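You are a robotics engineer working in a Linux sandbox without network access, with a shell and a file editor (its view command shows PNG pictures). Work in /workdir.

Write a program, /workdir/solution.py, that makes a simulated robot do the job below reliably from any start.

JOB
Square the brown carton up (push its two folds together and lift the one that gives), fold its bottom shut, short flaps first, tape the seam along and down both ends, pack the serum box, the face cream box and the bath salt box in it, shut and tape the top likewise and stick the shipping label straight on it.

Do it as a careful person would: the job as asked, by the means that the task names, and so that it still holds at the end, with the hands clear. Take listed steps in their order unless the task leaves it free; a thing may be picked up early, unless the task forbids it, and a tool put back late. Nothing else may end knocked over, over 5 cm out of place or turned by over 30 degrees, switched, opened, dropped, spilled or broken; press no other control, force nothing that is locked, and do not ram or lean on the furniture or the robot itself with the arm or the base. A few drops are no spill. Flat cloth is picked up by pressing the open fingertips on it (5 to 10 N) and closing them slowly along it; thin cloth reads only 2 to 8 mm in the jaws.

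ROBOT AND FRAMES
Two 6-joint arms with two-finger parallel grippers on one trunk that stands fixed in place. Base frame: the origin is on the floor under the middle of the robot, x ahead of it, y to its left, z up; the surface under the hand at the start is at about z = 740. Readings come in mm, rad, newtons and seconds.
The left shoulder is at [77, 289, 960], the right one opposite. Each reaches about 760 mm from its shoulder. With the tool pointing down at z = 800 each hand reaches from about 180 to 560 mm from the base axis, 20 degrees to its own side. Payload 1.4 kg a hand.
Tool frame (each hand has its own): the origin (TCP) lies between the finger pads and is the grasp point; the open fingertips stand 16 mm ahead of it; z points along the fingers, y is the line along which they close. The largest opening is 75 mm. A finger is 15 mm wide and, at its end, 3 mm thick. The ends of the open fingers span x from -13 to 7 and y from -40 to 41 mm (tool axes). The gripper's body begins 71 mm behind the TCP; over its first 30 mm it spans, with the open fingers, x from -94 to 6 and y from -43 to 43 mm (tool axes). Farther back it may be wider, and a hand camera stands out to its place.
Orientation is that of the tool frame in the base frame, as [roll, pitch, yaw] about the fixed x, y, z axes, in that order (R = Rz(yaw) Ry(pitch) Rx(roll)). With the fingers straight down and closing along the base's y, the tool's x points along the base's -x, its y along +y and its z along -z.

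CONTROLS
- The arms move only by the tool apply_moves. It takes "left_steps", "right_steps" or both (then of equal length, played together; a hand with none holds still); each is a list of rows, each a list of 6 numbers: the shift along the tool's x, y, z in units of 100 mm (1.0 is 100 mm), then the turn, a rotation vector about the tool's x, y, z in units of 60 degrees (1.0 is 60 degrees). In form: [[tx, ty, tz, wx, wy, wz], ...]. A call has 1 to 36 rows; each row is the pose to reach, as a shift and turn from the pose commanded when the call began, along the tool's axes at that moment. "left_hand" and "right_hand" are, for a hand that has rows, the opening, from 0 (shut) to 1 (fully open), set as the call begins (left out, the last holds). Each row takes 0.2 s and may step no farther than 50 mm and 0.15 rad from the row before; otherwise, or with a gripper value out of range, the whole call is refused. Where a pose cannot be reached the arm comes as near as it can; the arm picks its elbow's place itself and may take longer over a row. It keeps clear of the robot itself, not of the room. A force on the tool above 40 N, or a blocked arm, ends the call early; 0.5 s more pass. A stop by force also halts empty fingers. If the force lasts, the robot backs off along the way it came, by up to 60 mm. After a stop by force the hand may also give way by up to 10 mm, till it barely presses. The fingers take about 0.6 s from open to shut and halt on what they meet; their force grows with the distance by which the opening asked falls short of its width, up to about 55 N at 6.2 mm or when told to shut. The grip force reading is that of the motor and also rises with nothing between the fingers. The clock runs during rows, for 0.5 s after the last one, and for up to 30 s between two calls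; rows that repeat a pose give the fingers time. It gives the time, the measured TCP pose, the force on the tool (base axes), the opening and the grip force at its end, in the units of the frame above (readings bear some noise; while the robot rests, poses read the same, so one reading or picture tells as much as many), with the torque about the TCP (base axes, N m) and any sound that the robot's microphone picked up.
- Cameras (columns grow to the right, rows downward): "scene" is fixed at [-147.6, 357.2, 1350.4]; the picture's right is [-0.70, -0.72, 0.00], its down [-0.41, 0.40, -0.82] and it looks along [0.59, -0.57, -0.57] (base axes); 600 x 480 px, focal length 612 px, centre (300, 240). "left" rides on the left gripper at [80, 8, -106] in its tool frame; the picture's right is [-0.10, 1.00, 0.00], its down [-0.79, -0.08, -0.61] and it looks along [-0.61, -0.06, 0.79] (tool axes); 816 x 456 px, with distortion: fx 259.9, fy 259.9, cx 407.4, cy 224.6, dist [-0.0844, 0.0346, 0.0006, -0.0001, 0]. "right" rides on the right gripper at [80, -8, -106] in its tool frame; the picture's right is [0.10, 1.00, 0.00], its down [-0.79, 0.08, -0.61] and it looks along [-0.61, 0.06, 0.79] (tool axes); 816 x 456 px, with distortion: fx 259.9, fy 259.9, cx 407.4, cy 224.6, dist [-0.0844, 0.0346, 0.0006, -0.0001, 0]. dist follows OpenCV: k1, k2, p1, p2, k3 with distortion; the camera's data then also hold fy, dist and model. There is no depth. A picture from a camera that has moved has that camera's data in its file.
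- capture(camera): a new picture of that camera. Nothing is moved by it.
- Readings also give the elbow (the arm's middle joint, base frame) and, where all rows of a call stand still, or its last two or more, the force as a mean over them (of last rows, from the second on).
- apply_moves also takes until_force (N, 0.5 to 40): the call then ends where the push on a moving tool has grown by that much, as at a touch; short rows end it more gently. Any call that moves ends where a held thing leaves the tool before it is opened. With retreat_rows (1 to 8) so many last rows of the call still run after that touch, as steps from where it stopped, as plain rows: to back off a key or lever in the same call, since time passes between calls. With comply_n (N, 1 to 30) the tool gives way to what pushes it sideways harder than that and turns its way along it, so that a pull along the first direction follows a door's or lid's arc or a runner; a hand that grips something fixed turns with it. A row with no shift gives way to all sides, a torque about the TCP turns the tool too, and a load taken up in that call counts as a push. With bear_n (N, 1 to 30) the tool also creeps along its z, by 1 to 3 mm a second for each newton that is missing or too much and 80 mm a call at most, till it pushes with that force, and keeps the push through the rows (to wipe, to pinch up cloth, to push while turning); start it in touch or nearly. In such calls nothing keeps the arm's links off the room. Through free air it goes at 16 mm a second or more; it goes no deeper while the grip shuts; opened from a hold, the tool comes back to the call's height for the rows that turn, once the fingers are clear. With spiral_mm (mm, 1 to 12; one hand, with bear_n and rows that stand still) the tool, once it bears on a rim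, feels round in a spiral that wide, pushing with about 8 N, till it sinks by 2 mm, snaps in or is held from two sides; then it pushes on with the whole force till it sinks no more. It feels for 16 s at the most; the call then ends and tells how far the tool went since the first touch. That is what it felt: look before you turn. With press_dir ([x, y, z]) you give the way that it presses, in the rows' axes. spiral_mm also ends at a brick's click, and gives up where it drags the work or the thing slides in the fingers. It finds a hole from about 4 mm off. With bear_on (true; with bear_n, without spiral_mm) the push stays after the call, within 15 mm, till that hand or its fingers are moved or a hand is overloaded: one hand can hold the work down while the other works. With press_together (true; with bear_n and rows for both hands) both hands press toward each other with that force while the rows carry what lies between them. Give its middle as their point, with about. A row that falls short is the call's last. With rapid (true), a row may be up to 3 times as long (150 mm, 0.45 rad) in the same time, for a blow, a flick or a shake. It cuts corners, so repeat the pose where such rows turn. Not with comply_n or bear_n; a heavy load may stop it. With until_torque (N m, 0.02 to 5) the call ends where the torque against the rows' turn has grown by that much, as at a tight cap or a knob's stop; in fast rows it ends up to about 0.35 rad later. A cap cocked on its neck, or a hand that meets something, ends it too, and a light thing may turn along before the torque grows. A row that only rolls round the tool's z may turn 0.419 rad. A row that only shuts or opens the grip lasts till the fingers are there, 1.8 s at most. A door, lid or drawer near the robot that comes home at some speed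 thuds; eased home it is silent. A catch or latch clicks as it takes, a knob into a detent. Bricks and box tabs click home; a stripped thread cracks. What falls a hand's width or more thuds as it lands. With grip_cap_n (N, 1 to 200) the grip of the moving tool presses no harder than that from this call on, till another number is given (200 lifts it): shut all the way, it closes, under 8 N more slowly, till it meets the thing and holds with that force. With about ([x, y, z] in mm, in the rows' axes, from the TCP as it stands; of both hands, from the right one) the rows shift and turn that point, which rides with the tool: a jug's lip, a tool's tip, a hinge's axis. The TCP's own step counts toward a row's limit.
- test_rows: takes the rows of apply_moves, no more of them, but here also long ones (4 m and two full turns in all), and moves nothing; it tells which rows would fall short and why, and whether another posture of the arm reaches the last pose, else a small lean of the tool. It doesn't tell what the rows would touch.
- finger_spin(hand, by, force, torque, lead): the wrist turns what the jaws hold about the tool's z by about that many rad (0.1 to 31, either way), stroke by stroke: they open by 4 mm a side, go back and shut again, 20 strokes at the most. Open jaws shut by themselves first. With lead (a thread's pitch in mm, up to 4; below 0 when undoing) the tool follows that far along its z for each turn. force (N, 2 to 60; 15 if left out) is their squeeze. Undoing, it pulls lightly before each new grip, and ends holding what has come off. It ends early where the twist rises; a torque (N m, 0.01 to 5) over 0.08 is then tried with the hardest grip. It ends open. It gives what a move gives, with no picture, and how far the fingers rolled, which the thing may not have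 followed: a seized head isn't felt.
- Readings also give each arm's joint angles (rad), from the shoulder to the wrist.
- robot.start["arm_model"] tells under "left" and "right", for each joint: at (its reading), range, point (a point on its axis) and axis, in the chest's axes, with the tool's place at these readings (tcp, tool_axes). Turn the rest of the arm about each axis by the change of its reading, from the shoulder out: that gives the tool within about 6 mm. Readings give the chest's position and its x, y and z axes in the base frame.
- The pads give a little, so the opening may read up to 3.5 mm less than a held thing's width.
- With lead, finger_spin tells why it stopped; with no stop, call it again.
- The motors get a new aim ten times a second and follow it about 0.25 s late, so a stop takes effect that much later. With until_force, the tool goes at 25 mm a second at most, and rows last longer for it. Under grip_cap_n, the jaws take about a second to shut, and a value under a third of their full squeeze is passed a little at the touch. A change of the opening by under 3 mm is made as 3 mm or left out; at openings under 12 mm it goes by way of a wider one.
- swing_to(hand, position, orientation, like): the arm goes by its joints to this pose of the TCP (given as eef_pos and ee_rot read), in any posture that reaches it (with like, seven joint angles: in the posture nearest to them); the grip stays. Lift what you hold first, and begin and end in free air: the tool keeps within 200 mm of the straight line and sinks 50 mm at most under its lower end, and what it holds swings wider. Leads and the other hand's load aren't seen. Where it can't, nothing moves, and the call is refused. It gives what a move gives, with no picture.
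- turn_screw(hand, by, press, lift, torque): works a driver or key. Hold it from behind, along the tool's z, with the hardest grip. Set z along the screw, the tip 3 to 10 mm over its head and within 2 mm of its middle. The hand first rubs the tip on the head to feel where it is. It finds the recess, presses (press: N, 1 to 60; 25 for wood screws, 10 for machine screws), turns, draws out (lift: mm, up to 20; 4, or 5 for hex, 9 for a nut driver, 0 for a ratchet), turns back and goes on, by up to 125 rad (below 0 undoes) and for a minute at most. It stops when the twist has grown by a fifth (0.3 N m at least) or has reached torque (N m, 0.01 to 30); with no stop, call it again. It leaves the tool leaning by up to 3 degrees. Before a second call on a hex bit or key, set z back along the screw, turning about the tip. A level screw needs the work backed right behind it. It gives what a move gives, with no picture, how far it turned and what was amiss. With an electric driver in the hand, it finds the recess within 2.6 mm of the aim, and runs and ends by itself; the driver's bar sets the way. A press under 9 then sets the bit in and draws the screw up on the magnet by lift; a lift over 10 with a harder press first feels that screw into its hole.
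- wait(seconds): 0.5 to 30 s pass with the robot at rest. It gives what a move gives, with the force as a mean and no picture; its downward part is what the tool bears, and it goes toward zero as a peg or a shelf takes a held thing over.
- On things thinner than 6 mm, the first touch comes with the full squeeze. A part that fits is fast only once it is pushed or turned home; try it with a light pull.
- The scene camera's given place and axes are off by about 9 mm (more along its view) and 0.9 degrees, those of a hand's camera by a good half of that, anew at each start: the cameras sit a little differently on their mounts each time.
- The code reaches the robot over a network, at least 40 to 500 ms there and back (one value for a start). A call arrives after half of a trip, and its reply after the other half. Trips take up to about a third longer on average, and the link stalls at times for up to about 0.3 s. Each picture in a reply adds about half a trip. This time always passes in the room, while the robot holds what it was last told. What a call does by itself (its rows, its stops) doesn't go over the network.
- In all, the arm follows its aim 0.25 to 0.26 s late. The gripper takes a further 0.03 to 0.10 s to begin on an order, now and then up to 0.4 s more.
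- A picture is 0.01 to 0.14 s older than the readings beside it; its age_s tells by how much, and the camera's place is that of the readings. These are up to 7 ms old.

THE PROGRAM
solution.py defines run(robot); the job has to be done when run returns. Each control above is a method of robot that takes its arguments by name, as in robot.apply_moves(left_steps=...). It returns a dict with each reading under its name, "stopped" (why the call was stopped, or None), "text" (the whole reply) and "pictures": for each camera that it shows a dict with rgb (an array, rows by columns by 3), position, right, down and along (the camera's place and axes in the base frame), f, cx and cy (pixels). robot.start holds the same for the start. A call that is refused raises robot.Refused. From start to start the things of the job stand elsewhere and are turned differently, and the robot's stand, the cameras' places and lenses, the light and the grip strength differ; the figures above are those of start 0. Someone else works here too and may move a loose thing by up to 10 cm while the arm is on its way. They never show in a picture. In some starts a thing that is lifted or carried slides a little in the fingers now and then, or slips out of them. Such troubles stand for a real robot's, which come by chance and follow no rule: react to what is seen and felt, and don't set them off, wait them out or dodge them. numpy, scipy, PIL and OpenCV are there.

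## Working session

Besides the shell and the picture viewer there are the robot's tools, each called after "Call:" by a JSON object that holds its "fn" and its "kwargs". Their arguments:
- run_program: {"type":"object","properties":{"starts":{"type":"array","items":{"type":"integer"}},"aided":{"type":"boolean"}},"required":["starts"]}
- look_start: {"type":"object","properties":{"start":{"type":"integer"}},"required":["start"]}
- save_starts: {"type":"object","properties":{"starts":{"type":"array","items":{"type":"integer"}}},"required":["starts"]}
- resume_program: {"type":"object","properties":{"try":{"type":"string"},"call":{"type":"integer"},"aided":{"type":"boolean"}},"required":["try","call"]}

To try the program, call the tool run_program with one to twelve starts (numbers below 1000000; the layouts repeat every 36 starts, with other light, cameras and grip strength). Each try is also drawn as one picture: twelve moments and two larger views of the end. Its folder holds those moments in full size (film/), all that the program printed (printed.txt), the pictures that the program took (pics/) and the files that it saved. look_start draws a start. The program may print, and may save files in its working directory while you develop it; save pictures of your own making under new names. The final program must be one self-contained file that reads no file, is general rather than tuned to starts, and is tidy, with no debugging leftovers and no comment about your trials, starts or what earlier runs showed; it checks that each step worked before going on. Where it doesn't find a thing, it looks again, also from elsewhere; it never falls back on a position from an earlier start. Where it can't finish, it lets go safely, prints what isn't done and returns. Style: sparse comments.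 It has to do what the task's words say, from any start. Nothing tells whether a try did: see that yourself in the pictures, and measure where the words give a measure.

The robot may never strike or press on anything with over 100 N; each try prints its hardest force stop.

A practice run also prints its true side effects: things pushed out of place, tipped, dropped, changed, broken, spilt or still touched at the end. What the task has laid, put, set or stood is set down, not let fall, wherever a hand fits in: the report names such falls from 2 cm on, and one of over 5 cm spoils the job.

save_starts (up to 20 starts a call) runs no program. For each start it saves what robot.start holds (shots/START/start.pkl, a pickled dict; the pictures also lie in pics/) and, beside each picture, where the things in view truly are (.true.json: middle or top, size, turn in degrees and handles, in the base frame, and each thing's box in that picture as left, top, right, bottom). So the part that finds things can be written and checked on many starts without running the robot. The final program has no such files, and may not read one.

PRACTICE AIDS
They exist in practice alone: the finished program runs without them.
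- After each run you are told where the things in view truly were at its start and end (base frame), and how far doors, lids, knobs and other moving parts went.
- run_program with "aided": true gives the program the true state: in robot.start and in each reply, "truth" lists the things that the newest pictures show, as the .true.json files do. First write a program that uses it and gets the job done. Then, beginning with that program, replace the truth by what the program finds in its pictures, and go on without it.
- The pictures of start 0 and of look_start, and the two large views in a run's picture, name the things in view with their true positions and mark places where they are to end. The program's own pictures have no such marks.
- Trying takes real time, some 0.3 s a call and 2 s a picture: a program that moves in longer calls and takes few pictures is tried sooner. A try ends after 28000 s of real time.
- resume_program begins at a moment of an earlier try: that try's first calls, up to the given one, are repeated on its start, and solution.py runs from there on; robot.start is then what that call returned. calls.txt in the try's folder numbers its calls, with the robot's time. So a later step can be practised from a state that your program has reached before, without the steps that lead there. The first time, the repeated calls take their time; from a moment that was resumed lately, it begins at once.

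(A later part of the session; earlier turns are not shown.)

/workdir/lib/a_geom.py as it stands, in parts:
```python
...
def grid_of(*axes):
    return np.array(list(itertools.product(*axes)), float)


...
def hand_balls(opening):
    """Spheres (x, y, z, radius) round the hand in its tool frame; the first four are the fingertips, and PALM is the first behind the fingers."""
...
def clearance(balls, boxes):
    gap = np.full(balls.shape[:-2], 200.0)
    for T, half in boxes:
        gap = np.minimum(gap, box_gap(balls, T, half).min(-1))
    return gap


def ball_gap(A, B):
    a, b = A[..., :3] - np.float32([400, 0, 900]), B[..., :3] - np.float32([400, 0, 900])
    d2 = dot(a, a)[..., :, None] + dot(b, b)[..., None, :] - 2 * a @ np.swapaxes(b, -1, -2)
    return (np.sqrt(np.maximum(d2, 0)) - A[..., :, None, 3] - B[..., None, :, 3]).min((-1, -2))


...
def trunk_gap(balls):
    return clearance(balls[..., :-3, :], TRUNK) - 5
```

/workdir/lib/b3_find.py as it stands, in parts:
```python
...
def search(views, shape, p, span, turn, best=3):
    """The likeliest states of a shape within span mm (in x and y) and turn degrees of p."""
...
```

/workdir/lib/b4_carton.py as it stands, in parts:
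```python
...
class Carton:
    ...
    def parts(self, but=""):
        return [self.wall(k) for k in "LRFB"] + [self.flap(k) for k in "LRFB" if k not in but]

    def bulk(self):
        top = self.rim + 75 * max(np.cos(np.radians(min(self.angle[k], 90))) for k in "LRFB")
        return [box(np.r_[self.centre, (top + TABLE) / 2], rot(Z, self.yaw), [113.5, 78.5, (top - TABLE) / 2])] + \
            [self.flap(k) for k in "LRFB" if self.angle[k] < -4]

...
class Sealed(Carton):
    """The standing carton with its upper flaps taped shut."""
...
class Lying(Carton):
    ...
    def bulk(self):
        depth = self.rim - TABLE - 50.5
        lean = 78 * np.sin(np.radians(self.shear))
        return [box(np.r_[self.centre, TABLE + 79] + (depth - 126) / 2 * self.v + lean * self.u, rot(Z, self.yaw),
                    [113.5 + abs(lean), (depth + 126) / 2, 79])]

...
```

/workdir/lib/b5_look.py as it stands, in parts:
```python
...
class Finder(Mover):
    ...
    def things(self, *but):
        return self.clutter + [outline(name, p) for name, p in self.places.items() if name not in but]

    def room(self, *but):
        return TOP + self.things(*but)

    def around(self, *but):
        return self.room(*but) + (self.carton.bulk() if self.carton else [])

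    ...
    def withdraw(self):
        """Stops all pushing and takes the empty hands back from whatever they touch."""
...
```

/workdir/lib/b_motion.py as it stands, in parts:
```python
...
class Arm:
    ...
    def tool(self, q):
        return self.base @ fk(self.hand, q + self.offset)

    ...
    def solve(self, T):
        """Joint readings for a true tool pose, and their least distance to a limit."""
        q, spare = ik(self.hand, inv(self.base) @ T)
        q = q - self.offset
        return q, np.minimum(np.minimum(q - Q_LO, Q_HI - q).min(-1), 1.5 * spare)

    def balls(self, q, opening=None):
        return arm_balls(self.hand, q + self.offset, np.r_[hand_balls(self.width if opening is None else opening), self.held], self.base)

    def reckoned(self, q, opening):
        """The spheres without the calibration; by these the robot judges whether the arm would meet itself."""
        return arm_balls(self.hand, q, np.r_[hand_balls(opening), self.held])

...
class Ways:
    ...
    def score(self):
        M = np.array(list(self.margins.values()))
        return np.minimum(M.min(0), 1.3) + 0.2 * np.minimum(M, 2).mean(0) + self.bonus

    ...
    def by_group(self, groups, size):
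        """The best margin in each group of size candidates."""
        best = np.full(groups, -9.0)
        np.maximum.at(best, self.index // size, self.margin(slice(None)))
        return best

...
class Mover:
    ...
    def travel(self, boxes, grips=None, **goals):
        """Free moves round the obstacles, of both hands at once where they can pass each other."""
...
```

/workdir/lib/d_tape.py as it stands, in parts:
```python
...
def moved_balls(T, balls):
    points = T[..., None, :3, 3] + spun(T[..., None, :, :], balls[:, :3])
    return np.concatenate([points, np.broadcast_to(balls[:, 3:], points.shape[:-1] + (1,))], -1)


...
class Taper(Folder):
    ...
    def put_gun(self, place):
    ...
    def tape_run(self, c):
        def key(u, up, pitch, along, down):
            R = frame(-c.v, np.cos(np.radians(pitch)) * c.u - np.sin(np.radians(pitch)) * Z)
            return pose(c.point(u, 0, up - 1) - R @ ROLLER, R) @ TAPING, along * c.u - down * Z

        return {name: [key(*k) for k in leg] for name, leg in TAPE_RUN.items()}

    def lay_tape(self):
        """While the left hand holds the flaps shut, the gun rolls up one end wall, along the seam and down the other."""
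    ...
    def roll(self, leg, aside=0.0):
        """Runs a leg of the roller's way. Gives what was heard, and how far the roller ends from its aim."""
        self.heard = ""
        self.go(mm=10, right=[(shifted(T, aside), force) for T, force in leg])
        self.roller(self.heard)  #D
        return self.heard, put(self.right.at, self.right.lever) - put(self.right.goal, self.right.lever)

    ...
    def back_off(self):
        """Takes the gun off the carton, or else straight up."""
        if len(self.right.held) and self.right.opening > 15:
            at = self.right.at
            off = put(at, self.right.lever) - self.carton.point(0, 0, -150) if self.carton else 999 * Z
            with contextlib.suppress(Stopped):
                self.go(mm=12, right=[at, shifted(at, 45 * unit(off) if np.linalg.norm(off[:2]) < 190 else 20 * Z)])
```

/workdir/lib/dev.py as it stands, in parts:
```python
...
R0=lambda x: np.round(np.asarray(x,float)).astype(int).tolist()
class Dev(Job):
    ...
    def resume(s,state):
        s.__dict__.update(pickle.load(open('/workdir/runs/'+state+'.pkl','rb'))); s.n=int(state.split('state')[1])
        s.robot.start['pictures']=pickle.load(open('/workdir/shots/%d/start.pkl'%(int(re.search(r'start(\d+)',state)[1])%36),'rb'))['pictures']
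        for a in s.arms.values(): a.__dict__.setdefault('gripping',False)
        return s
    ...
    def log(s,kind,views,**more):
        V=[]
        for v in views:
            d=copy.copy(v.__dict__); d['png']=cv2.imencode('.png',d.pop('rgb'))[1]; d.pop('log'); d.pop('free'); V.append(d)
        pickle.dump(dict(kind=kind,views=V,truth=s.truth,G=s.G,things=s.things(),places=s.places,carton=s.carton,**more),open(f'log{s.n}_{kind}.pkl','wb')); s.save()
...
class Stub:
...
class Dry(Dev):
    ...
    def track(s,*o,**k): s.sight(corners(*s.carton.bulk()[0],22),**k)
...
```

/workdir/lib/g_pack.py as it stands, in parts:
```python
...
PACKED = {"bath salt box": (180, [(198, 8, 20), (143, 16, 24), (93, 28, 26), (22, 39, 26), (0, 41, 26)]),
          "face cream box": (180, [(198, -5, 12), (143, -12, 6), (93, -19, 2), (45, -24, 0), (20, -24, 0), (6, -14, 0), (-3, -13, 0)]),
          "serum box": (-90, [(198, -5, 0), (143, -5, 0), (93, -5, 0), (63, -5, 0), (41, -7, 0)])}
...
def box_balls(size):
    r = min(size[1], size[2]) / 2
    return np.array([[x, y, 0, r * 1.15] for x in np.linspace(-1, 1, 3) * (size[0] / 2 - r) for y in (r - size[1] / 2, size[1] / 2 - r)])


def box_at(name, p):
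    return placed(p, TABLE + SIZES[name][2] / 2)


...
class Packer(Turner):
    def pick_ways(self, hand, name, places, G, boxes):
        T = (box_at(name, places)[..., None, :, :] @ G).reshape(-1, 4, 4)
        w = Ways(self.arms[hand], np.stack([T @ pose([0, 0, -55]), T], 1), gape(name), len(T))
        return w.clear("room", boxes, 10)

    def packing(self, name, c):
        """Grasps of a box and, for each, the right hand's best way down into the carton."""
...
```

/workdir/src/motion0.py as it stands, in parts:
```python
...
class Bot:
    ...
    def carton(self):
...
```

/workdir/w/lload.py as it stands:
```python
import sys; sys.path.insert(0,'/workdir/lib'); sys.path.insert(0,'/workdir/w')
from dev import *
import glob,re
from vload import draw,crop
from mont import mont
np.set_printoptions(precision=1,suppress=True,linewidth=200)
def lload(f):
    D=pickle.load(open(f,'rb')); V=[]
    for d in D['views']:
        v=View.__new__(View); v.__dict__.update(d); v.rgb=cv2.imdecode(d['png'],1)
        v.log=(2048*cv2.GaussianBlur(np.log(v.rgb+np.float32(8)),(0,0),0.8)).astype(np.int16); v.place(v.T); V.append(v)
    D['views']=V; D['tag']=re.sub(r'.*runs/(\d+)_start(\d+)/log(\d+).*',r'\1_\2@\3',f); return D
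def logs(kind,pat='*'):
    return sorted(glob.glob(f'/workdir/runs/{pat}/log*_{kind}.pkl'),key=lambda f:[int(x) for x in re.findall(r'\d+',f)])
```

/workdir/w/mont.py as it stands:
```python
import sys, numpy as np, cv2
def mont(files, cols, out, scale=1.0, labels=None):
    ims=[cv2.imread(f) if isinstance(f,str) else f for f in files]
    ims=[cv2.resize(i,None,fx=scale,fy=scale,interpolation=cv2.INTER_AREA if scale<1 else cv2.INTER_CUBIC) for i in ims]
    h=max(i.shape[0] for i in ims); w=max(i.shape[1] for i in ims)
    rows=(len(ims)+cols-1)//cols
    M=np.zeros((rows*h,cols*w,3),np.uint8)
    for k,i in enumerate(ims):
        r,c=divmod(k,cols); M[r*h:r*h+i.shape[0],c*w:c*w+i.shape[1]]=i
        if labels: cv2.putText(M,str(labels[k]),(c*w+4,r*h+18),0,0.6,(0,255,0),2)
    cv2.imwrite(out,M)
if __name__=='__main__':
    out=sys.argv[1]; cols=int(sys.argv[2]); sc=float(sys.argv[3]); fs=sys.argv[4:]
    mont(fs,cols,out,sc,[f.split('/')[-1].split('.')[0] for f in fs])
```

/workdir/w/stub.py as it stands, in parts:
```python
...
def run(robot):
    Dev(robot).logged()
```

```bash
cd /workdir/w; cat > t_gunway.py <<'E'
from lload import *
class Rec(Dry):
    def play(s,paths,*a,**k):
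        if 'right' in paths and len(s.right.held) and len(paths['right'])>14 and s.rec:
            print('travel',len(paths['right']),sys._getframe(2).f_code.co_name)
            for i,(q,f) in enumerate(paths['right']):
                T=s.right.tool(q); G=T@inv(s.grasp); B=s.right.balls(q)
                nh=len(hand_balls(0)); gb=B[nh:nh+len(s.right.held)]
                if i%2==0: print('  ',i+1,'gun',R0(G[:3,3]),'x',np.round(G[:3,0],1).tolist(),'z',np.round(G[:3,2],1).tolist(),'clutter',R0(clearance(gb,s.clutter)),'top',R0(clearance(gb,TOP)),'carton',R0(clearance(gb,s.carton.bulk())),'own arm',R0(ball_gap(gb,B[-7:])))
        super().play(paths,*a,**k)
    rec=True
    def approach_carton(s,go,hands): pass
j=Rec(Stub()).resume('093_start42/state320'); j.lay_tape(); j.put_gun(j.gun_place)
print([ (R0(T[:3,3]),R0(h)) for T,h in j.clutter])
j=Rec(Stub()).resume('094_start29/state134'); j.rec=False; c=j.carton; run=j.tape_run(c); j.carton=Sealed(c.state,c.rim); j.travel(j.around(),right=run['near'][0][0])
for k in 'near start up over'.split(): j.roll(run[k])
j.rec=True; j.withdraw(); j.back_off(); j.put_gun(j.gun_place)
print([ (R0(T[:3,3]),R0(h)) for T,h in j.clutter])
E
python t_gunway.py 2>&1 | grep -v "way\|roller\|^\[" | cut -c1-170
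```

```text
travel 28 lay_tape
   1 gun [338, -678, 835] x [1.0, 0.3, 0.0] z [-0.0, 0.1, 1.0] clutter 178 top 89 carton 200 own arm 79
   3 gun [368, -682, 864] x [0.9, 0.5, 0.0] z [-0.1, 0.2, 1.0] clutter 163 top 111 carton 200 own arm 77
   5 gun [395, -678, 890] x [0.8, 0.6, -0.0] z [-0.3, 0.4, 0.9] clutter 162 top 129 carton 200 own arm 76
   7 gun [418, -671, 914] x [0.7, 0.7, -0.1] z [-0.4, 0.5, 0.8] clutter 166 top 142 carton 195 own arm 75
   9 gun [438, -660, 933] x [0.5, 0.8, -0.2] z [-0.5, 0.5, 0.7] clutter 169 top 150 carton 174 own arm 73
   11 gun [456, -646, 948] x [0.4, 0.9, -0.3] z [-0.7, 0.5, 0.6] clutter 172 top 153 carton 147 own arm 72
   13 gun [472, -632, 958] x [0.2, 0.9, -0.4] z [-0.8, 0.4, 0.5] clutter 171 top 153 carton 120 own arm 71
   15 gun [488, -616, 964] x [0.1, 0.8, -0.6] z [-0.9, 0.4, 0.3] clutter 168 top 151 carton 95 own arm 70
   17 gun [505, -599, 965] x [0.0, 0.7, -0.7] z [-0.9, 0.2, 0.2] clutter 163 top 141 carton 72 own arm 69
   19 gun [525, -578, 963] x [-0.1, 0.6, -0.8] z [-1.0, 0.1, 0.1] clutter 155 top 117 carton 53 own arm 69
   21 gun [549, -550, 957] x [-0.1, 0.4, -0.9] z [-1.0, -0.1, 0.1] clutter 140 top 90 carton 39 own arm 69
   23 gun [575, -514, 949] x [-0.1, 0.3, -1.0] z [-1.0, -0.3, 0.0] clutter 107 top 64 carton 30 own arm 70
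   25 gun [603, -466, 938] x [-0.1, 0.1, -1.0] z [-0.9, -0.5, 0.0] clutter 67 top 40 carton 26 own arm 70
   27 gun [630, -403, 925] x [0.0, -0.0, -1.0] z [-0.8, -0.7, -0.0] clutter 27 top 18 carton 27 own arm 71
travel 41 roll
   1 gun [557, -287, 1001] x [0.0, -0.0, -1.0] z [-0.7, -0.7, -0.0] clutter 114 top 93 carton -10 own arm 71
   3 gun [545, -276, 1002] x [0.1, -0.1, -1.0] z [-0.7, -0.7, 0.0] clutter 122 top 92 carton -11 own arm 71
   5 gun [533, -265, 1004] x [0.1, -0.1, -1.0] z [-0.7, -0.7, 0.0] clutter 129 top 92 carton -11 own arm 71
   7 gun [521, -253, 1005] x [0.1, -0.1, -1.0] z [-0.7, -0.7, 0.0] clutter 137 top 93 carton -10 own arm 71
   9 gun [509, -242, 1006] x [0.2, -0.2, -1.0] z [-0.7, -0.7, 0.0] clutter 144 top 93 carton -10 own arm 71
   11 gun [496, -230, 1006] x [0.2, -0.2, -1.0] z [-0.7, -0.7, -0.0] clutter 152 top 92 carton -11 own arm 71
   13 gun [483, -218, 1007] x [0.2, -0.2, -0.9] z [-0.7, -0.7, 0.0] clutter 159 top 92 carton -11 own arm 71
   15 gun [470, -206, 1007] x [0.3, -0.3, -0.9] z [-0.7, -0.7, 0.0] clutter 168 top 93 carton -10 own arm 71
   17 gun [459, -195, 1006] x [0.3, -0.3, -0.9] z [-0.7, -0.7, 0.0] clutter 174 top 92 carton -11 own arm 71
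   19 gun [448, -185, 1004] x [0.3, -0.3, -0.9] z [-0.7, -0.7, 0.0] clutter 181 top 92 carton -11 own arm 71
   21 gun [436, -174, 1003] x [0.4, -0.4, -0.9] z [-0.7, -0.7, -0.0] clutter 189 top 92 carton -11 own arm 71
   23 gun [424, -163, 1002] x [0.4, -0.4, -0.8] z [-0.7, -0.7, -0.0] clutter 197 top 92 carton -11 own arm 71
   25 gun [413, -152, 1000] x [0.4, -0.4, -0.8] z [-0.7, -0.7, -0.0] clutter 200 top 93 carton -10 own arm 71
   27 gun [401, -141, 997] x [0.5, -0.4, -0.8] z [-0.7, -0.7, -0.0] clutter 200 top 92 carton -11 own arm 71
   29 gun [389, -130, 994] x [0.5, -0.5, -0.7] z [-0.7, -0.7, -0.0] clutter 200 top 92 carton -11 own arm 71
   31 gun [378, -119, 991] x [0.5, -0.5, -0.7] z [-0.7, -0.7, -0.0] clutter 200 top 93 carton -10 own arm 72
   33 gun [366, -109, 988] x [0.6, -0.5, -0.7] z [-0.7, -0.7, -0.0] clutter 200 top 93 carton -10 own arm 72
   35 gun [357, -100, 986] x [0.6, -0.5, -0.6] z [-0.7, -0.7, -0.0] clutter 200 top 93 carton -10 own arm 72
   37 gun [346, -90, 984] x [0.6, -0.5, -0.6] z [-0.7, -0.7, 0.0] clutter 200 top 92 carton -6 own arm 72
   39 gun [340, -84, 974] x [0.6, -0.5, -0.6] z [-0.7, -0.7, -0.0] clutter 200 top 83 carton -4 own arm 71
   41 gun [339, -83, 957] x [0.6, -0.5, -0.6] z [-0.7, -0.7, -0.0] clutter 200 top 68 carton -3 own arm 72
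travel 21 roll
   1 gun [349, -93, 893] x [0.6, -0.5, -0.6] z [-0.7, -0.7, 0.0] clutter 200 top -1 carton -12 own arm 71
   3 gun [358, -101, 899] x [0.5, -0.5, -0.7] z [-0.7, -0.7, 0.0] clutter 200 top -1 carton -15 own arm 71
   5 gun [365, -108, 906] x [0.5, -0.4, -0.8] z [-0.7, -0.7, -0.0] clutter 200 top 2 carton -17 own arm 71
   7 gun [372, -114, 912] x [0.4, -0.4, -0.8] z [-0.7, -0.7, 0.0] clutter 200 top 5 carton -19 own arm 71
   9 gun [365, -108, 925] x [0.4, -0.4, -0.8] z [-0.7, -0.7, 0.0] clutter 200 top 16 carton -6 own arm 70
   11 gun [356, -99, 933] x [0.4, -0.4, -0.8] z [-0.7, -0.7, 0.0] clutter 200 top 24 carton 6 own arm 70
   13 gun [347, -91, 942] x [0.4, -0.4, -0.8] z [-0.7, -0.7, -0.0] clutter 200 top 33 carton 19 own arm 70
   15 gun [349, -92, 960] x [0.4, -0.4, -0.8] z [-0.7, -0.7, 0.0] clutter 200 top 50 carton 20 own arm 70
   17 gun [350, -94, 978] x [0.4, -0.4, -0.8] z [-0.7, -0.7, -0.0] clutter 200 top 68 carton 25 own arm 70
   19 gun [351, -95, 997] x [0.4, -0.4, -0.9] z [-0.7, -0.7, -0.0] clutter 200 top 85 carton 32 own arm 70
   21 gun [353, -96, 1015] x [0.4, -0.3, -0.9] z [-0.7, -0.7, 0.0] clutter 200 top 103 carton 37 own arm 70
travel 30 put_gun
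   1 gun [368, -118, 1028] x [0.3, -0.3, -0.9] z [-0.8, -0.7, -0.0] clutter 200 top 113 carton 32 own arm 70
   3 gun [394, -165, 1053] x [0.2, -0.2, -1.0] z [-0.9, -0.5, -0.1] clutter 200 top 137 carton 37 own arm 69
   5 gun [413, -214, 1076] x [0.1, -0.1, -1.0] z [-1.0, -0.3, -0.1] clutter 200 top 163 carton 60 own arm 69
   7 gun [427, -263, 1094] x [0.1, 0.1, -1.0] z [-1.0, -0.1, -0.1] clutter 200 top 189 carton 86 own arm 69
   9 gun [437, -312, 1105] x [0.1, 0.2, -1.0] z [-1.0, 0.1, -0.1] clutter 200 top 200 carton 110 own arm 69
   11 gun [445, -360, 1109] x [0.1, 0.4, -0.9] z [-0.9, 0.3, -0.0] clutter 200 top 200 carton 131 own arm 70
   13 gun [450, -407, 1105] x [0.2, 0.5, -0.8] z [-0.9, 0.5, 0.1] clutter 200 top 200 carton 147 own arm 70
   15 gun [452, -455, 1093] x [0.3, 0.6, -0.8] z [-0.8, 0.6, 0.2] clutter 200 top 200 carton 157 own arm 71
   17 gun [450, -502, 1072] x [0.4, 0.7, -0.6] z [-0.6, 0.7, 0.4] clutter 200 top 200 carton 157 own arm 72
   19 gun [442, -547, 1044] x [0.5, 0.7, -0.5] z [-0.5, 0.7, 0.5] clutter 193 top 200 carton 157 own arm 73
   21 gun [430, -587, 1010] x [0.6, 0.7, -0.4] z [-0.4, 0.7, 0.7] clutter 182 top 200 carton 163 own arm 74
   23 gun [412, -622, 971] x [0.7, 0.7, -0.3] z [-0.3, 0.6, 0.8] clutter 174 top 191 carton 179 own arm 76
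   25 gun [389, -649, 927] x [0.8, 0.6, -0.1] z [-0.2, 0.4, 0.9] clutter 169 top 159 carton 200 own arm 77
   27 gun [363, -667, 881] x [0.9, 0.4, -0.1] z [-0.1, 0.3, 1.0] clutter 165 top 124 carton 200 own arm 78
   29 gun [336, -674, 834] x [1.0, 0.3, -0.0] z [-0.0, 0.1, 1.0] clutter 177 top 86 carton 200 own arm 79
travel 26 put_gun
   1 gun [532, -305, 1125] x [-0.0, 0.1, -1.0] z [-0.8, -0.6, -0.0] clutter 171 top 200 carton 45 own arm 70
   3 gun [516, -343, 1135] x [-0.1, 0.2, -1.0] z [-0.9, -0.5, -0.0] clutter 192 top 200 carton 69 own arm 69
   5 gun [501, -380, 1139] x [-0.1, 0.4, -0.9] z [-1.0, -0.3, -0.0] clutter 200 top 200 carton 91 own arm 69
   7 gun [489, -416, 1135] x [-0.1, 0.6, -0.8] z [-1.0, -0.1, 0.1] clutter 200 top 200 carton 111 own arm 69
   9 gun [478, -452, 1126] x [-0.1, 0.7, -0.7] z [-1.0, 0.0, 0.1] clutter 200 top 200 carton 124 own arm 69
   11 gun [469, -488, 1110] x [0.0, 0.8, -0.6] z [-0.9, 0.2, 0.3] clutter 200 top 200 carton 130 own arm 70
   13 gun [459, -525, 1088] x [0.1, 0.9, -0.4] z [-0.9, 0.3, 0.4] clutter 200 top 200 carton 131 own arm 71
   15 gun [447, -561, 1060] x [0.3, 0.9, -0.3] z [-0.8, 0.4, 0.5] clutter 188 top 200 carton 134 own arm 72
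   17 gun [432, -596, 1025] x [0.4, 0.9, -0.2] z [-0.6, 0.4, 0.7] clutter 163 top 200 carton 142 own arm 72
   19 gun [414, -626, 984] x [0.5, 0.8, -0.1] z [-0.5, 0.4, 0.8] clutter 142 top 200 carton 158 own arm 74
   21 gun [392, -651, 938] x [0.7, 0.7, -0.0] z [-0.3, 0.3, 0.9] clutter 139 top 175 carton 183 own arm 75
   23 gun [367, -668, 888] x [0.8, 0.6, 0.0] z [-0.2, 0.2, 1.0] clutter 161 top 135 carton 200 own arm 76
   25 gun [340, -676, 836] x [0.9, 0.4, 0.0] z [-0.1, 0.1, 1.0] clutter 173 top 90 carton 200 own arm 77
```

```bash
cd /workdir/w; cat > t_rs.py <<'E'
from lload import *
j=Dev(Stub()).resume('094_start15/state240'); name='bath salt box'; j.places[name]=np.array([478.,243,32]); self=j
print(j.edge,j.leftmost,{k:R0(p) for k,p in j.places.items()},R0(j.carton.state))
size, now, boxes = SIZES[name], self.places[name], self.around(name)
P = grid_of(np.arange(self.edge + 50, 560, 25), np.arange(-90, self.leftmost + 130, 25), range(0, 180, 30))
balls = moved_balls(box_at(name, P), box_balls(size))
gap = clearance(balls, boxes[1:])
P, gap = P[gap > 18], gap[gap > 18]
G, into = self.packing(name, j.carton); print(np.round(into.score(),2)[:12])
G = G[into.score() > into.score().max() - 0.02][:4]; print(len(G))
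later = self.pick_ways("right", name, P, G, self.room(name, "flat carton") + j.carton.bulk()).by_group(len(P), len(G))
for i in np.argsort(-later)[:14]: print(R0(P[i]),round(later[i],2),round(gap[i]))
print([(R0(T[:3,3]),R0(h)) for T,h in j.clutter])
E
python t_rs.py; grep -h "^ *pack " ../runs/094*/log.txt | sed 's/trun[0-9.]*,//g' | awk '{$1="";print}' | sort | uniq | cut -c1-80 | awk 'NR%2==0' | head -40
```

```text
344.0 144.61324736928452 {'label': [670, -4, -4], 'serum box': [420, 50, -13], 'face cream box': [559, 145, -4], 'bath salt box': [478, 243, 32], 'gun': [410, -680, 21]} [493, -210, -45, -1, -14, -9, -15, -14]
[0.7 0.7 0.6 0.6 0.6 0.6 0.6 0.6 0.6 0.6 0.5 0.5]
2
[394, -40, 60] 0.29 28
[394, -40, 30] 0.25 31
[419, -40, 60] -0.21 22
[394, -65, 60] -0.41 25
[419, -40, 30] -0.83 26
[394, -40, 0] -1.27 33
[394, -65, 30] -1.67 25
[394, -40, 90] -2.12 28
[394, -40, 120] -2.4 30
[394, -40, 150] -2.8 30
[394, 135, 0] -9.0 27
[394, 135, 150] -9.0 24
[394, 160, 60] -9.0 36
[394, 160, 90] -9.0 37
[([809, 382, 740], [195, 217, 90]), ([820, 382, 740], [195, 217, 129]), ([919, -384, 740], [117, 214, 90]), ([964, -384, 740], [117, 214, 160]), ([999, -384, 740], [117, 214, 211]), ([500, -1044, 900], [800, 100, 700])]
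 bath salt box r:reac-13.0,room-1.2,into-0.2 r:reac0.9,cart-0.1
 bath salt box r:reac-3.1,room0.9,into-0.4 r:reac1.3,cart-0.2
 bath salt box r:reac-6.4,room0.6,into-0.4 r:reac1.0,cart-0.2
 bath salt box r:reac0.3,room1.2,into0.1 r:reac2.5,cart0.0
 bath salt box r:reac1.2,room1.3,into1.3 r:reac1.9,cart0.4
 bath salt box r:reac1.4,room1.3,into1.3 r:reac1.8,cart0.4
 bath salt box r:reac1.7,room1.3,into1.3 r:reac1.5,cart0.4
 bath salt box r:reac1.8,room1.3,into1.3 r:reac1.8,cart0.4
 bath salt box r:reac2.2,room1.3,into1.3 r:reac1.6,cart0.4
 face cream box r:reac-0.3,room2.1,into0.2 r:reac0.5,cart-0.6
 face cream box r:reac-1.8,room1.4,into1.1 r:reac0.5,cart-0.2
 face cream box r:reac-3.9,room1.6,into0.0 r:reac0.3,cart-0.7
 face cream box r:reac-6.3,room1.3,into1.1 r:reac0.6,cart-0.2
 face cream box r:reac-7.5,room1.2,into1.1 r:reac0.4,cart-0.2
 face cream box r:reac1.1,room2.2,into1.1 r:reac0.7,cart-0.1
 face cream box r:reac1.3,room2.2,into1.3 r:reac0.6,cart-0.2
 face cream box r:reac1.4,room2.2,into1.3 r:reac0.5,cart-0.2
 face cream box r:reac1.5,room1.9,into1.3 r:reac0.7,cart-0.1
 face cream box r:reac1.8,room2.2,into1.3 r:reac1.1,cart-0.1
 face cream box r:reac2.2,room1.7,into1.3 r:reac1.2,cart-0.2
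 serum box r:reac-0.6,room1.8,into-0.3 r:reac0.3,cart1.6
 serum box r:reac-1.7,room1.5,into1.3 r:reac0.9,cart1.2
 serum box r:reac1.5,room1.8,into1.3 r:reac0.9,cart1.2
 serum box r:reac1.9,room1.8,into1.2 r:reac1.4,cart1.0
 serum box r:reac2.2,room1.8,into1.3 r:reac1.5,cart1.3
 serum box r:reac2.4,room1.8,into1.3 r:reac1.2,cart1.3
 serum box r:reac3.5,room1.8,into1.2 r:reac1.1,cart1.3
 serum box r:reac3.9,room1.8,into1.3 r:reac1.6,cart1.2
```

```bash
cd /workdir; cat lib/h_square.py
```

```text
from g_pack import *


# ---------------------------------------------------------------- squaring the carton up

FLAT_BALLS = ground_balls(-110, 260, -126, 126)
RISING_ANGLES = np.array([0.0, 30, 60, 99])
# The fold's angle and the push on it, along and down. Past upright, only the push down keeps the carton from sliding.
CREASING = np.array([[80, 3.2, 1.5], [90, 2.8, 4], [99, 1.9, 7.5], [108, 1, 7], [117, 0.3, 6.5], [126, 0, 6], [136, 0, 6.5]])
OVER = np.array([14.0, 0, 56])


def backing_poses():
    """The left fingertips on the table at the near fold, in the flat carton's frame."""
    tilt, pitch, twist = grid_of((32, 40), (0, 12), (-15, 0, 15)).T
    R = rot(Z, twist) @ rot(X, pitch) @ rot(Y, -tilt) @ frame(-Z, -Y)
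    return touching(np.array([[-134.0, 0, 35], [-112, 0, 0]]), Z, R[:, None]), -0.01 * (tilt + pitch + np.abs(twist))


FOLD_TURNS = grid_of((0, 12, 24, 34), (-12, 0, 12))
AT_FOLD = (rot(Z, FOLD_TURNS[:, 1]) @ rot(X, FOLD_TURNS[:, 0]))[:, None] @ frame(-Z, -Y)


def lifting_poses(angles):
    """The shut right fingertips at the far fold as it rises."""
    a = np.radians(angles)
    tips = np.c_[112 + 150 * np.cos(a) + np.interp(angles, [0, 15], [0, 3]), 0 * a, np.maximum(150 * np.sin(a) - 2.5, 2)]
    return touching(tips, Z, np.broadcast_to(AT_FOLD, (len(AT_FOLD), len(a), 3, 3)))


def straddling_poses(angles):
    """The open right hand astride that fold, one finger behind it and one on top."""
    a, R = np.radians(angles), rot(Y, 18) @ AT_FOLD
    behind = np.c_[114 + 150 * np.cos(a) - 23 / np.tan(np.maximum(a, 1.25)), 0 * a, 150 * np.sin(a) - 19]
    outer = np.sign(R[..., :1, 1]) * R[..., 1]
    return touching(behind - 37.5 * outer, Z, np.broadcast_to(R, (len(R), len(a), 3, 3)))


def between(a, b, steps):
    """Places of the flat carton on its way from a to each of b, turning about its middle."""
    a, b = (np.r_["-1", p[..., :2] + 75 * heading(p[..., 2])[..., :2], p[..., 2:]] for p in (a, b))
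    P = a + np.linspace(0, 1, steps)[:, None] * (b - a)[..., None, :]
    return P - 75 * heading(P[..., 2])


class Squarer(Packer):
    def square_ways(self, places, *but):
        ways = []
        rising = np.concatenate([lifting_poses(RISING_ANGLES), shifted(straddling_poses(np.array([26.0, 80, 136])), np.outer([1, 0, 0], OVER))], 1)
        for arm, (local, bonus) in ((self.left, backing_poses()), (self.right, (rising, -0.01 * np.abs(FOLD_TURNS).sum(1)))):
            T = (placed(places)[..., None, None, :, :] @ local).reshape(-1, local.shape[1], 4, 4)
            w = Ways(arm, T, 0.0, len(T))
            w.bonus, w.size = bonus[w.index % len(local)], len(local)
            ways.append(w.clear("room", self.things("flat carton", *but), 20, slice(2)))
        return ways

    def flat_margins(self, P, *but):
        """How well the carton can be squared up at each of these places."""
        support = np.minimum(P[:, 0] - 85, np.minimum(P[:, 0] - 135 * heading(P[:, 2])[:, 0], P[:, 0] + 200 * heading(P[:, 2])[:, 0]) - 10)
        room = clearance(moved_balls(placed(P), ground_balls(-175, 100, -126, 126, 55)), self.things("flat carton", *but))
        return np.min([w.by_group(len(P), w.size) for w in self.square_ways(P, *but)] + [1 + (support - self.edge) / 30, room / 15], 0)

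    def tip_margin(self, p, *but):
        return self.tip_ways(p, ON_FLAPS, "flat carton", *but).margin() + 0.2

    def flat_place(self):
        """The best place for squaring the carton up and tipping it, and its margin."""
        now, best = self.places["flat carton"], np.array([480.0, -240, -82])
        for steps in (grid_of(range(-50, 51, 25), range(-125, 151, 25), range(-16, 17, 8)), grid_of(*[range(-16, 17, 8)] * 2, range(-6, 7, 3))):
            P = np.r_[[now], best + steps]
            path = moved_balls(placed(between(now, P, 5)), FLAT_BALLS)
            gaps = clearance(path, self.things(*MOVABLE))
            margin = np.minimum(self.flat_margins(P, *SIZES), 1 + np.min(gaps - np.minimum(gaps[:, :1], 20), 1) / 18)
            in_the_way = sum(clearance(path, [outline(name, self.places[name])]).min(1) < 10 for name in SIZES)
            in_the_way += sum(np.linalg.norm(P[:, :2] - 170 * heading(P[:, 2])[:, :2] - self.places[name][:2], axis=1) < 105 for name in SIZES)
            cost = 0.03 * in_the_way + np.linalg.norm((P - now) * [1, 1, 2], axis=1) / 2000 + np.abs(P[:, 2] + 75) / 400
            cost[0] -= 0.15
            short = np.argsort(cost - np.minimum(margin, 1.05))[:40]
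            margin[short] = np.minimum(margin[short], [self.tip_margin(p, *SIZES) for p in P[short]])
            i = short[np.argmin((cost - np.minimum(margin, 1.05))[short])]
            best = P[i]
        trace('flat', now, best, margin[i])  #D
        return best, margin[i]

    def drag_ways(self, hand, path, spots):
        points = [(placed(path) @ np.r_[u, v, 11, 1])[:, :3] for u, v in spots]
        w = Ways(self.arms[hand], np.concatenate([fingertip_paths(p, np.tile(Z, (len(p), 1)), facing=0.6) for p in points]))
        w.bonus -= 0.8 * w.T[:, 0, 2, 2]
        return w.clear("room", self.things("flat carton"), 20).slope([outline("flat carton", p) for p in path], range(len(path)), 0.1)

    def drag(self, goal):
        """Slides the flat carton under the fingertips: with both hands, which turns it too, or else with the right."""
        now = self.places["flat carton"]
        path = between(now, goal, 4)
        ways = [self.drag_ways("left", path, [(-75, -25), (-75, 25), (-30, 0)]), self.drag_ways("right", path, [(225, 0), (170, 0)])]
        if min(w.margin() for w in ways) > 0.35:
            paths = dict(zip(HANDS, best_pair(*ways, (0, -1))))
        else:
            path = between(now, path[-1] + 75 * (heading(goal[2]) - heading(now[2])) + (now - goal) * Z, 4)
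            paths = dict(right=self.drag_ways("right", path, [(75, 0)]).best())
        above = {"left": resting_pose("left"), **{h: shifted(T[0], 45 * Z) for h, T in paths.items()}}
        self.approach("flat carton", lambda: self.travel(self.around(), dict.fromkeys(paths, 0), **above), list(paths), 25)
        self.go(mm=12, rows=3, **{h: [T[0], (T[0], -6 * Z)] for h, T in paths.items()})
        pull = {h: 3 * unit(T[-1][:3, 3] - T[0][:3, 3] + 1e-3) for h, T in paths.items()}
        self.go(mm=14, hold=2, **{h: [(K, pull[h] - 6 * Z) for K in T[1:-1]] + [(T[-1], -6 * Z)] for h, T in paths.items()})
        self.show('dragged')  #D
        for _ in range(3):
            behind = {h: (put(T[-1], TIP) - put(self.arms[h].at, TIP)) * [1, 1, 0] for h, T in paths.items()}
            if max(map(np.linalg.norm, behind.values())) < 7:
                break
            self.go(rows=3, hold=1, **{h: (shifted(self.arms[h].goal, 0.8 * d), -6 * Z) for h, d in behind.items()})
            self.show('further')  #D
        self.places["flat carton"] = path[-1]
        self.go(rows=2, **{h: [self.arms[h].at, shifted(T[-1], 45 * Z)] for h, T in paths.items()})

    def arrange(self):
        """Takes the gun and the boxes out of the way. Gives a place for the flat carton where both hands reach its folds, and its margin."""
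        self.leftmost = max(self.places[name][1] for name in SIZES)
        self.gun_home = self.places["gun"]
        self.move_gun(self.parking())
        self.stands = {rim: self.best_stand(rim) for rim in (ON_FLAPS, ON_BOTTOM)}
        (goal, margin), now = self.flat_place(), self.places["flat carton"]
        zone = lambda p, middle, half: (placed(p) @ pose([*middle, 0]), np.array([*half, 60.0]))
        zones = [zone(goal, (-160, 0), (88, 95)), zone(goal, (50, 0), (225, 140)), zone(self.lying_place(*MOVABLE), (0, -32), (150, 130))]
        zones += [zone(p, (0, 0), (150, 115)) for p in self.stands.values()]
        self.clear_away(zones + [zone(p, (75, 0), (193, 134)) for p in between(now, goal, 5)[1:]])
        return goal, margin

    def draw_in(self, goal, margin):
        def fits(least):
            p = self.places["flat carton"]
            near = np.linalg.norm((p - goal) * [1, 1, 2]) < 9
            return min(self.flat_margins(p[None])[0], self.tip_margin(p)) > (min(least, 0.15) if near else least)

        self.persist(lambda: self.drag(goal), lambda: self.locate("flat carton"), lambda: fits(min(0.7, 0.6 * margin)), 4, lambda: fits(0))

    def crack(self, back, lifted, u):
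        """Pushes the folds together in short shoves, ever harder, until the far one gives and rises along its arc."""
        fold = pose(self.right.at[:3, 3], lifted(0)[:3, :3])
        slip = (fold[:3, 3] - lifted(0)[:3, 3]) @ u * u
        backing = lambda force: (back, force * u - (4 + force / 8) * Z)
        shove = lambda force, lift: (shifted(fold, lift * Z), (0.5 + force * lift / 370) * Z - force * u)
        width = apart(self.left.at, self.right.at)[0]
        self.go(rows=2, left=[backing(8), backing(13)], right=[shove(8, 8), shove(13, 18)])
        for peak, rows in ((30, 2), (32, 3), (34, 3)):
            steps = [(0.75 * peak, 22), *[(peak, lift) for lift in np.linspace(27, 33, rows)], (12, 38)]
            self.go(mm=20, left=[backing(force) for force, _ in steps] + [backing(7), backing(7)],
                    right=[shove(*step) for step in steps] + [(shifted(lifted(a), slip), self.raising(a, u, 7)) for a in (24, 40)])
            narrower = width - apart(self.left.at, self.right.at)[0]
            self.show(f'shove {peak} {narrower:.0f}')  #D
            if narrower > 48:
                raise Failed("the fingers slip off the fold")
            if narrower > 16:
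                return slip
            self.go(rows=3, left=backing(13), right=shove(13, 18))
        self.go(rows=2, left=[backing(5)], right=[shove(5, 0), fold])
        raise Failed("the folds do not give")

    @staticmethod
    def raising(angle, u, force):
        return -force * unit(u * (220 + 150 * np.cos(np.radians(angle))) + 150 * np.sin(np.radians(angle)) * Z)

    def square(self):
        """Pushes the two folds together, lifts the far one and takes it past upright, since the creases spring back."""
        flat = self.carton is None
        place, first = (self.places["flat carton"], 0.0) if flat else (self.carton.state[:3], 90 - self.carton.shear)
        F, u = placed(place), heading(place[2])
        left, right = self.square_ways(place[None])
        above, back = left.best()
        right.best()
        lifted, astride = (lambda angle, poses=poses: F @ poses(np.array([angle], float))[right.index[0], 0] for poses in (lifting_poses, straddling_poses))
        over = lambda: shifted(astride(max(first - 10, 12)), spun(F, OVER))
        near = dict(left=above, right=shifted(lifted(0), 24 * u + 35 * Z) if flat else over())
        go = lambda: self.travel(self.around(), dict(left=0, right=0 if flat else 75), **near)
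        self.approach("flat carton", go, HANDS, 7) if flat else self.approach_carton(go, HANDS)
        self.go(mm=14, left=shifted(back, 8 * Z - 22 * u), right=shifted(near["right"], -27 * flat * Z))
        self.go(mm=4, left=[shifted(back, -22 * u), (shifted(back, -22 * u), -4 * Z)], right=shifted(near["right"], -35 * flat * Z))
        if flat:
            self.go(rows=4, hold=1, left=(back, 4 * u - 5 * Z), right=(lifted(0), -5 * u))
            self.show('touch')  #D
            back = pose(self.left.at[:3, 3], back[:3, :3])
            F, first = shifted(F, self.crack(back, lifted, u)), 36.0
            self.carton = Lying(np.r_[F[:2, 3], place[2]], ON_FLAPS)
            del self.places["flat carton"]
            self.go(left=(back, 2 * u - 4 * Z), right=[(lifted(a), self.raising(a, u, 3)) for a in (55, 70, 85, 99)] +
                    [shifted(lifted(a), 6 * u) for a in (85, 70, 55, 42)] + [shifted(lifted(first), 25 * u), over()])
        self.go(rows=2, grips=dict(right=75), left=(back, 2 * u - 4 * Z), right=[over(), shifted(over(), -OVER[2] * Z)])
        self.show('astride')  #D
        keys = [(astride(angle), -along * u - down * Z) for angle, along, down in CREASING]
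        self.go(mm=20, right=[(astride(a), self.raising(a, u, 2.5)) for a in np.arange(max(first - 8, 14), 75, 12)] + [k for k in keys[:3]])
        self.show('99')  #D
        self.go(left=[shifted(back, 10 * Z - 10 * u), shifted(back, 70 * Z - 55 * u), shifted(back, 150 * Z - 130 * u)])
        self.go(mm=14, right=keys[3:-1])
        self.go(mm=5, hold=1, right=keys[-1])
        self.show('136')  #D
        self.call("wait", seconds=self.creasing)
        self.creasing += 8
        self.go(mm=20, right=[(T, 0.6 * force) for T, force in keys[-2:2:-1]] + [astride(97), shifted(astride(92), 20 * u + 55 * Z)])

    def track_squared(self):
        c = self.carton
        if c is None:
            return self.locate("flat carton")
        views = self.sight(corners(*c.bulk()[0], 25))
        self.carton, share, _ = self.likeliest(views, [c, *c.variants()], 80, 15)
        if share < 0.4:
            self.places["flat carton"], self.carton = c.state[:3], None
            if not self.spot("flat carton", views, 130, 30):
                self.carton = Lying(self.places.pop("flat carton"), ON_FLAPS)
                self.track()

    def square_up(self):
        def act():
            if self.carton is None:
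                self.draw_in(*plan)
            self.square()

        plan, self.creasing = self.arrange(), 9.0
        self.persist(act, self.track_squared, lambda: self.carton and self.carton.shear < 4)
        self.stand_up()
```

```bash
cd /workdir/w; sed -n '169,174p' ../runs/094_start10/calls.txt; cat > t_blk.py <<'E'
from lload import *
class Rec(Dry):
    def play(s,paths,*a,**k):
        if 'right' in paths:
            print('travel',len(paths['right']),sys._getframe(2).f_code.co_name, R0(np.degrees(s.right.aim)))
            for i,(q,f) in enumerate(paths['right']):
                T=s.right.tool(q); B=s.right.balls(q)
                print('  ',i+1,R0(T[:3,3]),'q',R0(np.degrees(q)),'clutter',R0(clearance(B,s.clutter)),'things',R0(clearance(B,s.things())),'top',R0(clearance(B,TOP)),'carton',R0(clearance(B,s.carton.bulk())),'trunk',R0(trunk_gap(s.right.reckoned(q,0))),'own arm',R0(ball_gap(B[:-7],B[-4:])))
        super().play(paths,*a,**k)
j=Rec(Stub()).resume('094_start10/state170'); j.track()
print([ (R0(T[:3,3]),R0(h)) for T,h in j.clutter])
E
python t_blk.py 2>&1 | grep -v "way" | cut -c1-170
```

```text
169 434.1 s capture
170 434.7 s capture
171 438.7 s apply_moves
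172 439.8 s swing_to
173 440.9 s swing_to
174 442.4 s apply_moves
travel 8 sight [-27, 81, 23, 91, 33, 43]
   1 [536, -380, 902] q [-29, 69, 38, 86, 36, 48] clutter 170 things 97 top 114 carton 33 trunk 195 own arm 9
   2 [514, -383, 936] q [-31, 55, 55, 80, 38, 55] clutter 200 things 116 top 150 carton 25 trunk 195 own arm 14
   3 [483, -371, 963] q [-31, 41, 74, 74, 40, 63] clutter 200 things 137 top 180 carton 39 trunk 195 own arm 19
   4 [450, -347, 980] q [-30, 28, 89, 69, 42, 72] clutter 200 things 168 top 200 carton 56 trunk 195 own arm 23
   5 [419, -320, 991] q [-28, 17, 101, 65, 45, 79] clutter 200 things 195 top 200 carton 67 trunk 195 own arm 26
   6 [387, -293, 1000] q [-26, 6, 110, 64, 47, 87] clutter 200 things 200 top 200 carton 75 trunk 157 own arm 27
   7 [353, -267, 1006] q [-22, -4, 118, 65, 51, 95] clutter 200 things 200 top 200 carton 83 trunk 118 own arm 26
   8 [317, -247, 1012] q [-18, -15, 123, 68, 56, 103] clutter 200 things 200 top 200 carton 93 trunk 81 own arm 24
[([730, 402, 740], [198, 222, 90]), ([767, 402, 740], [198, 222, 112]), ([848, -335, 740], [137, 229, 90]), ([892, -335, 740], [137, 229, 160]), ([926, -335, 740], [137, 
```

```bash
cd /workdir; for r in 18 10 12 19 20 21 24 25 26 28; do echo == $r; sed -n '/packing the boxes/,/folding its top/p' runs/094_start$r/log.txt | awk '/ track /{t=$0} /pack /{p=$0} / down /{ if ($0 ~ /l p=\[(29|30)/) {sub(/.*\| r /,"",$0); sub(/.*Carton/,"",t); sub(/.*pack /,"",p); sub(/r:.*r:/,"",p); print substr(p,1,5), $0, t}}' | sed 's/, /,/g' | cut -c1-150; done
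```

```text
== 18
bath  p=[507,-212,776] e=[-8,-1,-8]/2 W=[0,-1,0] o=49.6  [490,-235,-46,-2,-14,-15,-13,-14] err [5,-1,0,0,0,-3,-1,-3] 0.61 144 1
face  p=[479,-244,795] e=[-2,-1,13]/0 W=[1,1,-7] o=54.3  [491,-234,-46,-3,-14,-15,-12,-14] err [5,0,0,-1,0,-3,0,-3] 0.6 160 1
serum p=[467,-255,816] e=[-4,-2,-7]/1 W=[0,0,1] o=37.4  [492,-232,-46,-2,-15,-13,-13,-14] err [6,2,0,0,-1,-1,-1,-3] 0.55 141 1
== 10
bath  p=[510,-207,781] e=[-5,-1,-3]/1 W=[0,0,-2] o=49.1  [490,-231,-46,-3,-13,-13,-14,-13] err [2,-2,0,-1,0,-3,-2,-1] 0.6 153 1
face  p=[298,-379,979] e=[-2,1,-1]/1 W=[0,0,1] o=0.0  [492,-230,-46,0,-10,-6,-13,-12] err [4,-1,0,2,4,3,-1,0] 0.47 156 5
face  p=[481,-242,781] e=[-1,-3,-1]/1 W=[0,1,-2] o=54.5  [492,-230,-46,0,-10,-6,-13,-12] err [4,-1,0,2,4,3,-1,0] 0.47 156 5
serum p=[466,-252,818] e=[-5,-3,-5]/1 W=[0,0,0] o=37.5  [491,-228,-46,-3,-14,-12,-11,-15] err [3,-1,0,-1,0,-2,0,-2] 0.61 148 1
== 12
bath  p=[499,-212,781] e=[-7,-1,-3]/1 W=[0,0,-2] o=49.0  [481,-236,-45,0,-16,-14,-16,-12] err [3,0,0,0,-1,-3,-4,0] 0.58 148 1
face  p=[474,-249,783] e=[1,-2,1]/0 W=[0,1,-3] o=54.4  [482,-237,-45,0,-16,-13,-14,-14] err [3,-2,0,0,-2,-2,-2,-1] 0.62 142 1
serum p=[457,-258,818] e=[-4,-1,-5]/1 W=[0,0,0] o=37.4  [482,-236,-46,0,-15,-12,-18,-10] err [3,-1,0,0,0,-2,-6,2] 0.52 151 1
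== 19
bath  p=[484,-233,781] e=[-6,-1,-3]/1 W=[1,0,-2] o=49.3  [463,-255,-49,-3,-12,-13,-12,-15] err [0,-3,0,-1,1,-3,-1,-3] 0.61 151 1
face  p=[453,-262,792] e=[0,-1,10]/0 W=[1,1,-7] o=54.6  [463,-253,-49,-3,-11,-14,-10,-14] err [0,0,0,-1,2,-4,2,-2] 0.58 143 1
serum p=[434,-275,818] e=[-5,-3,-5]/1 W=[0,0,0] o=37.4  [462,-253,-50,-3,-11,-13,-10,-14] err [-1,-1,-1,-1,2,-3,2,-2] 0.55 138 1
== 20
bath  p=[497,-212,778] e=[-7,-2,-6]/2 W=[0,0,-1] o=49.3  [479,-235,-45,-2,-13,-14,-13,-14] err [2,-3,0,-1,1,-2,-1,-2] 0.61 144 1
face  p=[471,-244,793] e=[-1,-2,11]/0 W=[1,1,-7] o=54.7  [481,-232,-45,-2,-14,-13,-12,-14] err [4,-1,0,-1,1,-1,0,-2] 0.59 143 1
serum p=[453,-255,817] e=[-5,-1,-6]/1 W=[0,0,0] o=37.6  [479,-233,-46,-2,-14,-13,-11,-14] err [3,-2,0,0,0,-1,0,-2] 0.58 141 1
== 21
bath  p=[509,-212,780] e=[-7,-2,-4]/2 W=[1,0,-2] o=49.3  [491,-234,-46,-1,-14,-14,-13,-13] err [1,-3,0,0,0,-3,-1,-2] 0.59 158 1
face  p=[479,-244,793] e=[1,-1,11]/0 W=[1,1,-6] o=54.2  [487,-234,-46,-2,-11,-16,-15,-13] err [-2,-2,0,0,3,-6,-3,-1] 0.51 152 1
serum p=[463,-255,819] e=[-3,-3,-4]/1 W=[0,0,-1] o=37.2  [487,-233,-47,-2,-13,-14,-13,-13] err [0,0,0,-1,1,-3,-1,-1] 0.57 139 1
== 24
bath  p=[494,-232,778] e=[-5,0,-6]/1 W=[0,0,0] o=49.5  [473,-255,-48,-2,-15,-10,-10,-13] err [0,-3,0,0,-1,0,2,-1] 0.6 149 1
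face  p=[463,-266,777] e=[-2,-2,-5]/1 W=[0,0,0] o=54.6  [474,-255,-48,-2,-14,-11,-13,-14] err [2,-3,0,0,-1,-1,-1,-2] 0.61 134 1
serum p=[450,-276,819] e=[-3,-3,-4]/1 W=[0,0,0] o=37.4  [475,-254,-48,-2,-14,-12,-13,-15] err [2,-2,0,0,0,-1,-1,-3] 0.61 127 1
== 25
bath  p=[494,-234,779] e=[-7,0,-5]/2 W=[0,0,-1] o=49.6  [474,-257,-49,-1,-15,-11,-9,-15] err [1,-4,0,0,-1,-1,3,-4] 0.6 151 1
face  p=[471,-274,792] e=[-1,0,10]/0 W=[1,1,-6] o=54.4  [475,-258,-49,-1,-15,-10,-9,-14] err [2,-4,0,0,-2,-1,3,-3] 0.61 136 1
serum p=[279,73,772] e=[1,-5,-3]/1 W=[0,0,-1] o=37.4  [472,-256,-50,-2,-12,-12,-9,-14] err [0,-2,0,-1,1,-2,3,-3] 0.58 133 1
serum p=[445,-276,817] e=[-4,-2,-6]/1 W=[0,0,1] o=37.1  [472,-256,-50,-2,-12,-12,-9,-14] err [0,-2,0,-1,1,-2,3,-3] 0.58 133 1
== 26
bath  p=[493,-209,780] e=[-7,-1,-4]/2 W=[1,0,-1] o=49.1  [475,-233,-46,-2,-15,-13,-14,-12] err [1,0,0,0,-1,-3,-2,-1] 0.7 153 1
face  p=[467,-242,792] e=[1,-1,10]/0 W=[1,1,-6] o=54.3  [475,-232,-45,-2,-13,-11,-11,-14] err [0,1,0,0,2,-2,1,-3] 0.64 137 1
serum p=[449,-256,818] e=[-4,-3,-5]/1 W=[0,0,0] o=37.5  [474,-234,-46,-2,-15,-13,-13,-14] err [0,-2,0,0,-1,-3,0,-3] 0.67 143 1
== 28
bath  p=[491,-234,779] e=[-8,-1,-5]/2 W=[0,0,-1] o=49.3  [473,-256,-48,-2,-13,-12,-10,-15] err [-2,-2,0,0,1,-2,2,-3] 0.55 138 1
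face  p=[465,-265,793] e=[-1,-2,11]/0 W=[1,1,-7] o=54.2  [476,-255,-50,-4,-14,-12,-12,-13] err [1,-1,-2,-2,-1,-2,-1,-1] 0.5 141 1
serum p=[446,-276,818] e=[-5,-2,-5]/1 W=[0,0,0] o=37.4  [475,-256,-51,-3,-14,-12,-9,-13] err [0,-2,-2,-2,0,-2,2,-1] 0.53 139 1
```

```bash
cd /workdir/w; cat > t_pk.py <<'E'
from lload import *
import g_pack
for way in ([(198, -5, 12), (143, -12, 6), (93, -19, 2), (45, -24, 0), (20, -24, 0), (6, -14, 0), (-3, -13, 0)],
            [(198, -5, 12), (143, -12, 6), (93, -19, 2), (45, -20, 0), (20, -20, 0), (2, -20, 0), (-3, -17, 0)],
            [(198, -5, 12), (143, -12, 6), (93, -19, 2), (45, -21, -2), (20, -21, -4), (2, -21, -4), (-3, -18, -3)],
            [(198, -5, 12), (143, -12, 6), (93, -19, 0), (45, -22, -4), (20, -22, -6), (2, -22, -6), (-3, -19, -4)]):
    g_pack.PACKED['face cream box']=(180,way); o=''
    for r in (18,10,19,25,26):
        f=sorted(glob.glob(f'/workdir/runs/094_start{r}/log*_track.pkl'),key=lambda f:int(re.search(r'log(\d+)',f)[1]))
        for g in f:
            n=re.search(r'log(\d+)',g)[1]; j=Dev(Stub()).resume(f'094_start{r}/state{n}')
            if j.carton.rim<900 and 'bath salt box' not in j.places: break
        c=j.carton.at(np.r_[j.stand,0,-13,-13,-13,-13]); G,w=j.packing('face cream box',c)
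        q,room=j.right.solve(w.T[0]); B=w.balls[0]
        o+=f"\n  {r} {R0(j.stand)} reach {np.round(room/.25,1).tolist()} gap {R0(clearance(B,c.parts()))} tilt {np.degrees(np.arcsin(w.T[0,-1,:3,2]@c.u)):.0f}"
    print(way[3:],o)
E
python t_pk.py
```

```text
Traceback (most recent call last):
  File "/workdir/w/t_pk.py", line 12, in <module>
    if j.carton.rim<900 and 'bath salt box' not in j.places: break
       ^^^^^^^^^^^^
AttributeError: 'NoneType' object has no attribute 'rim'
```

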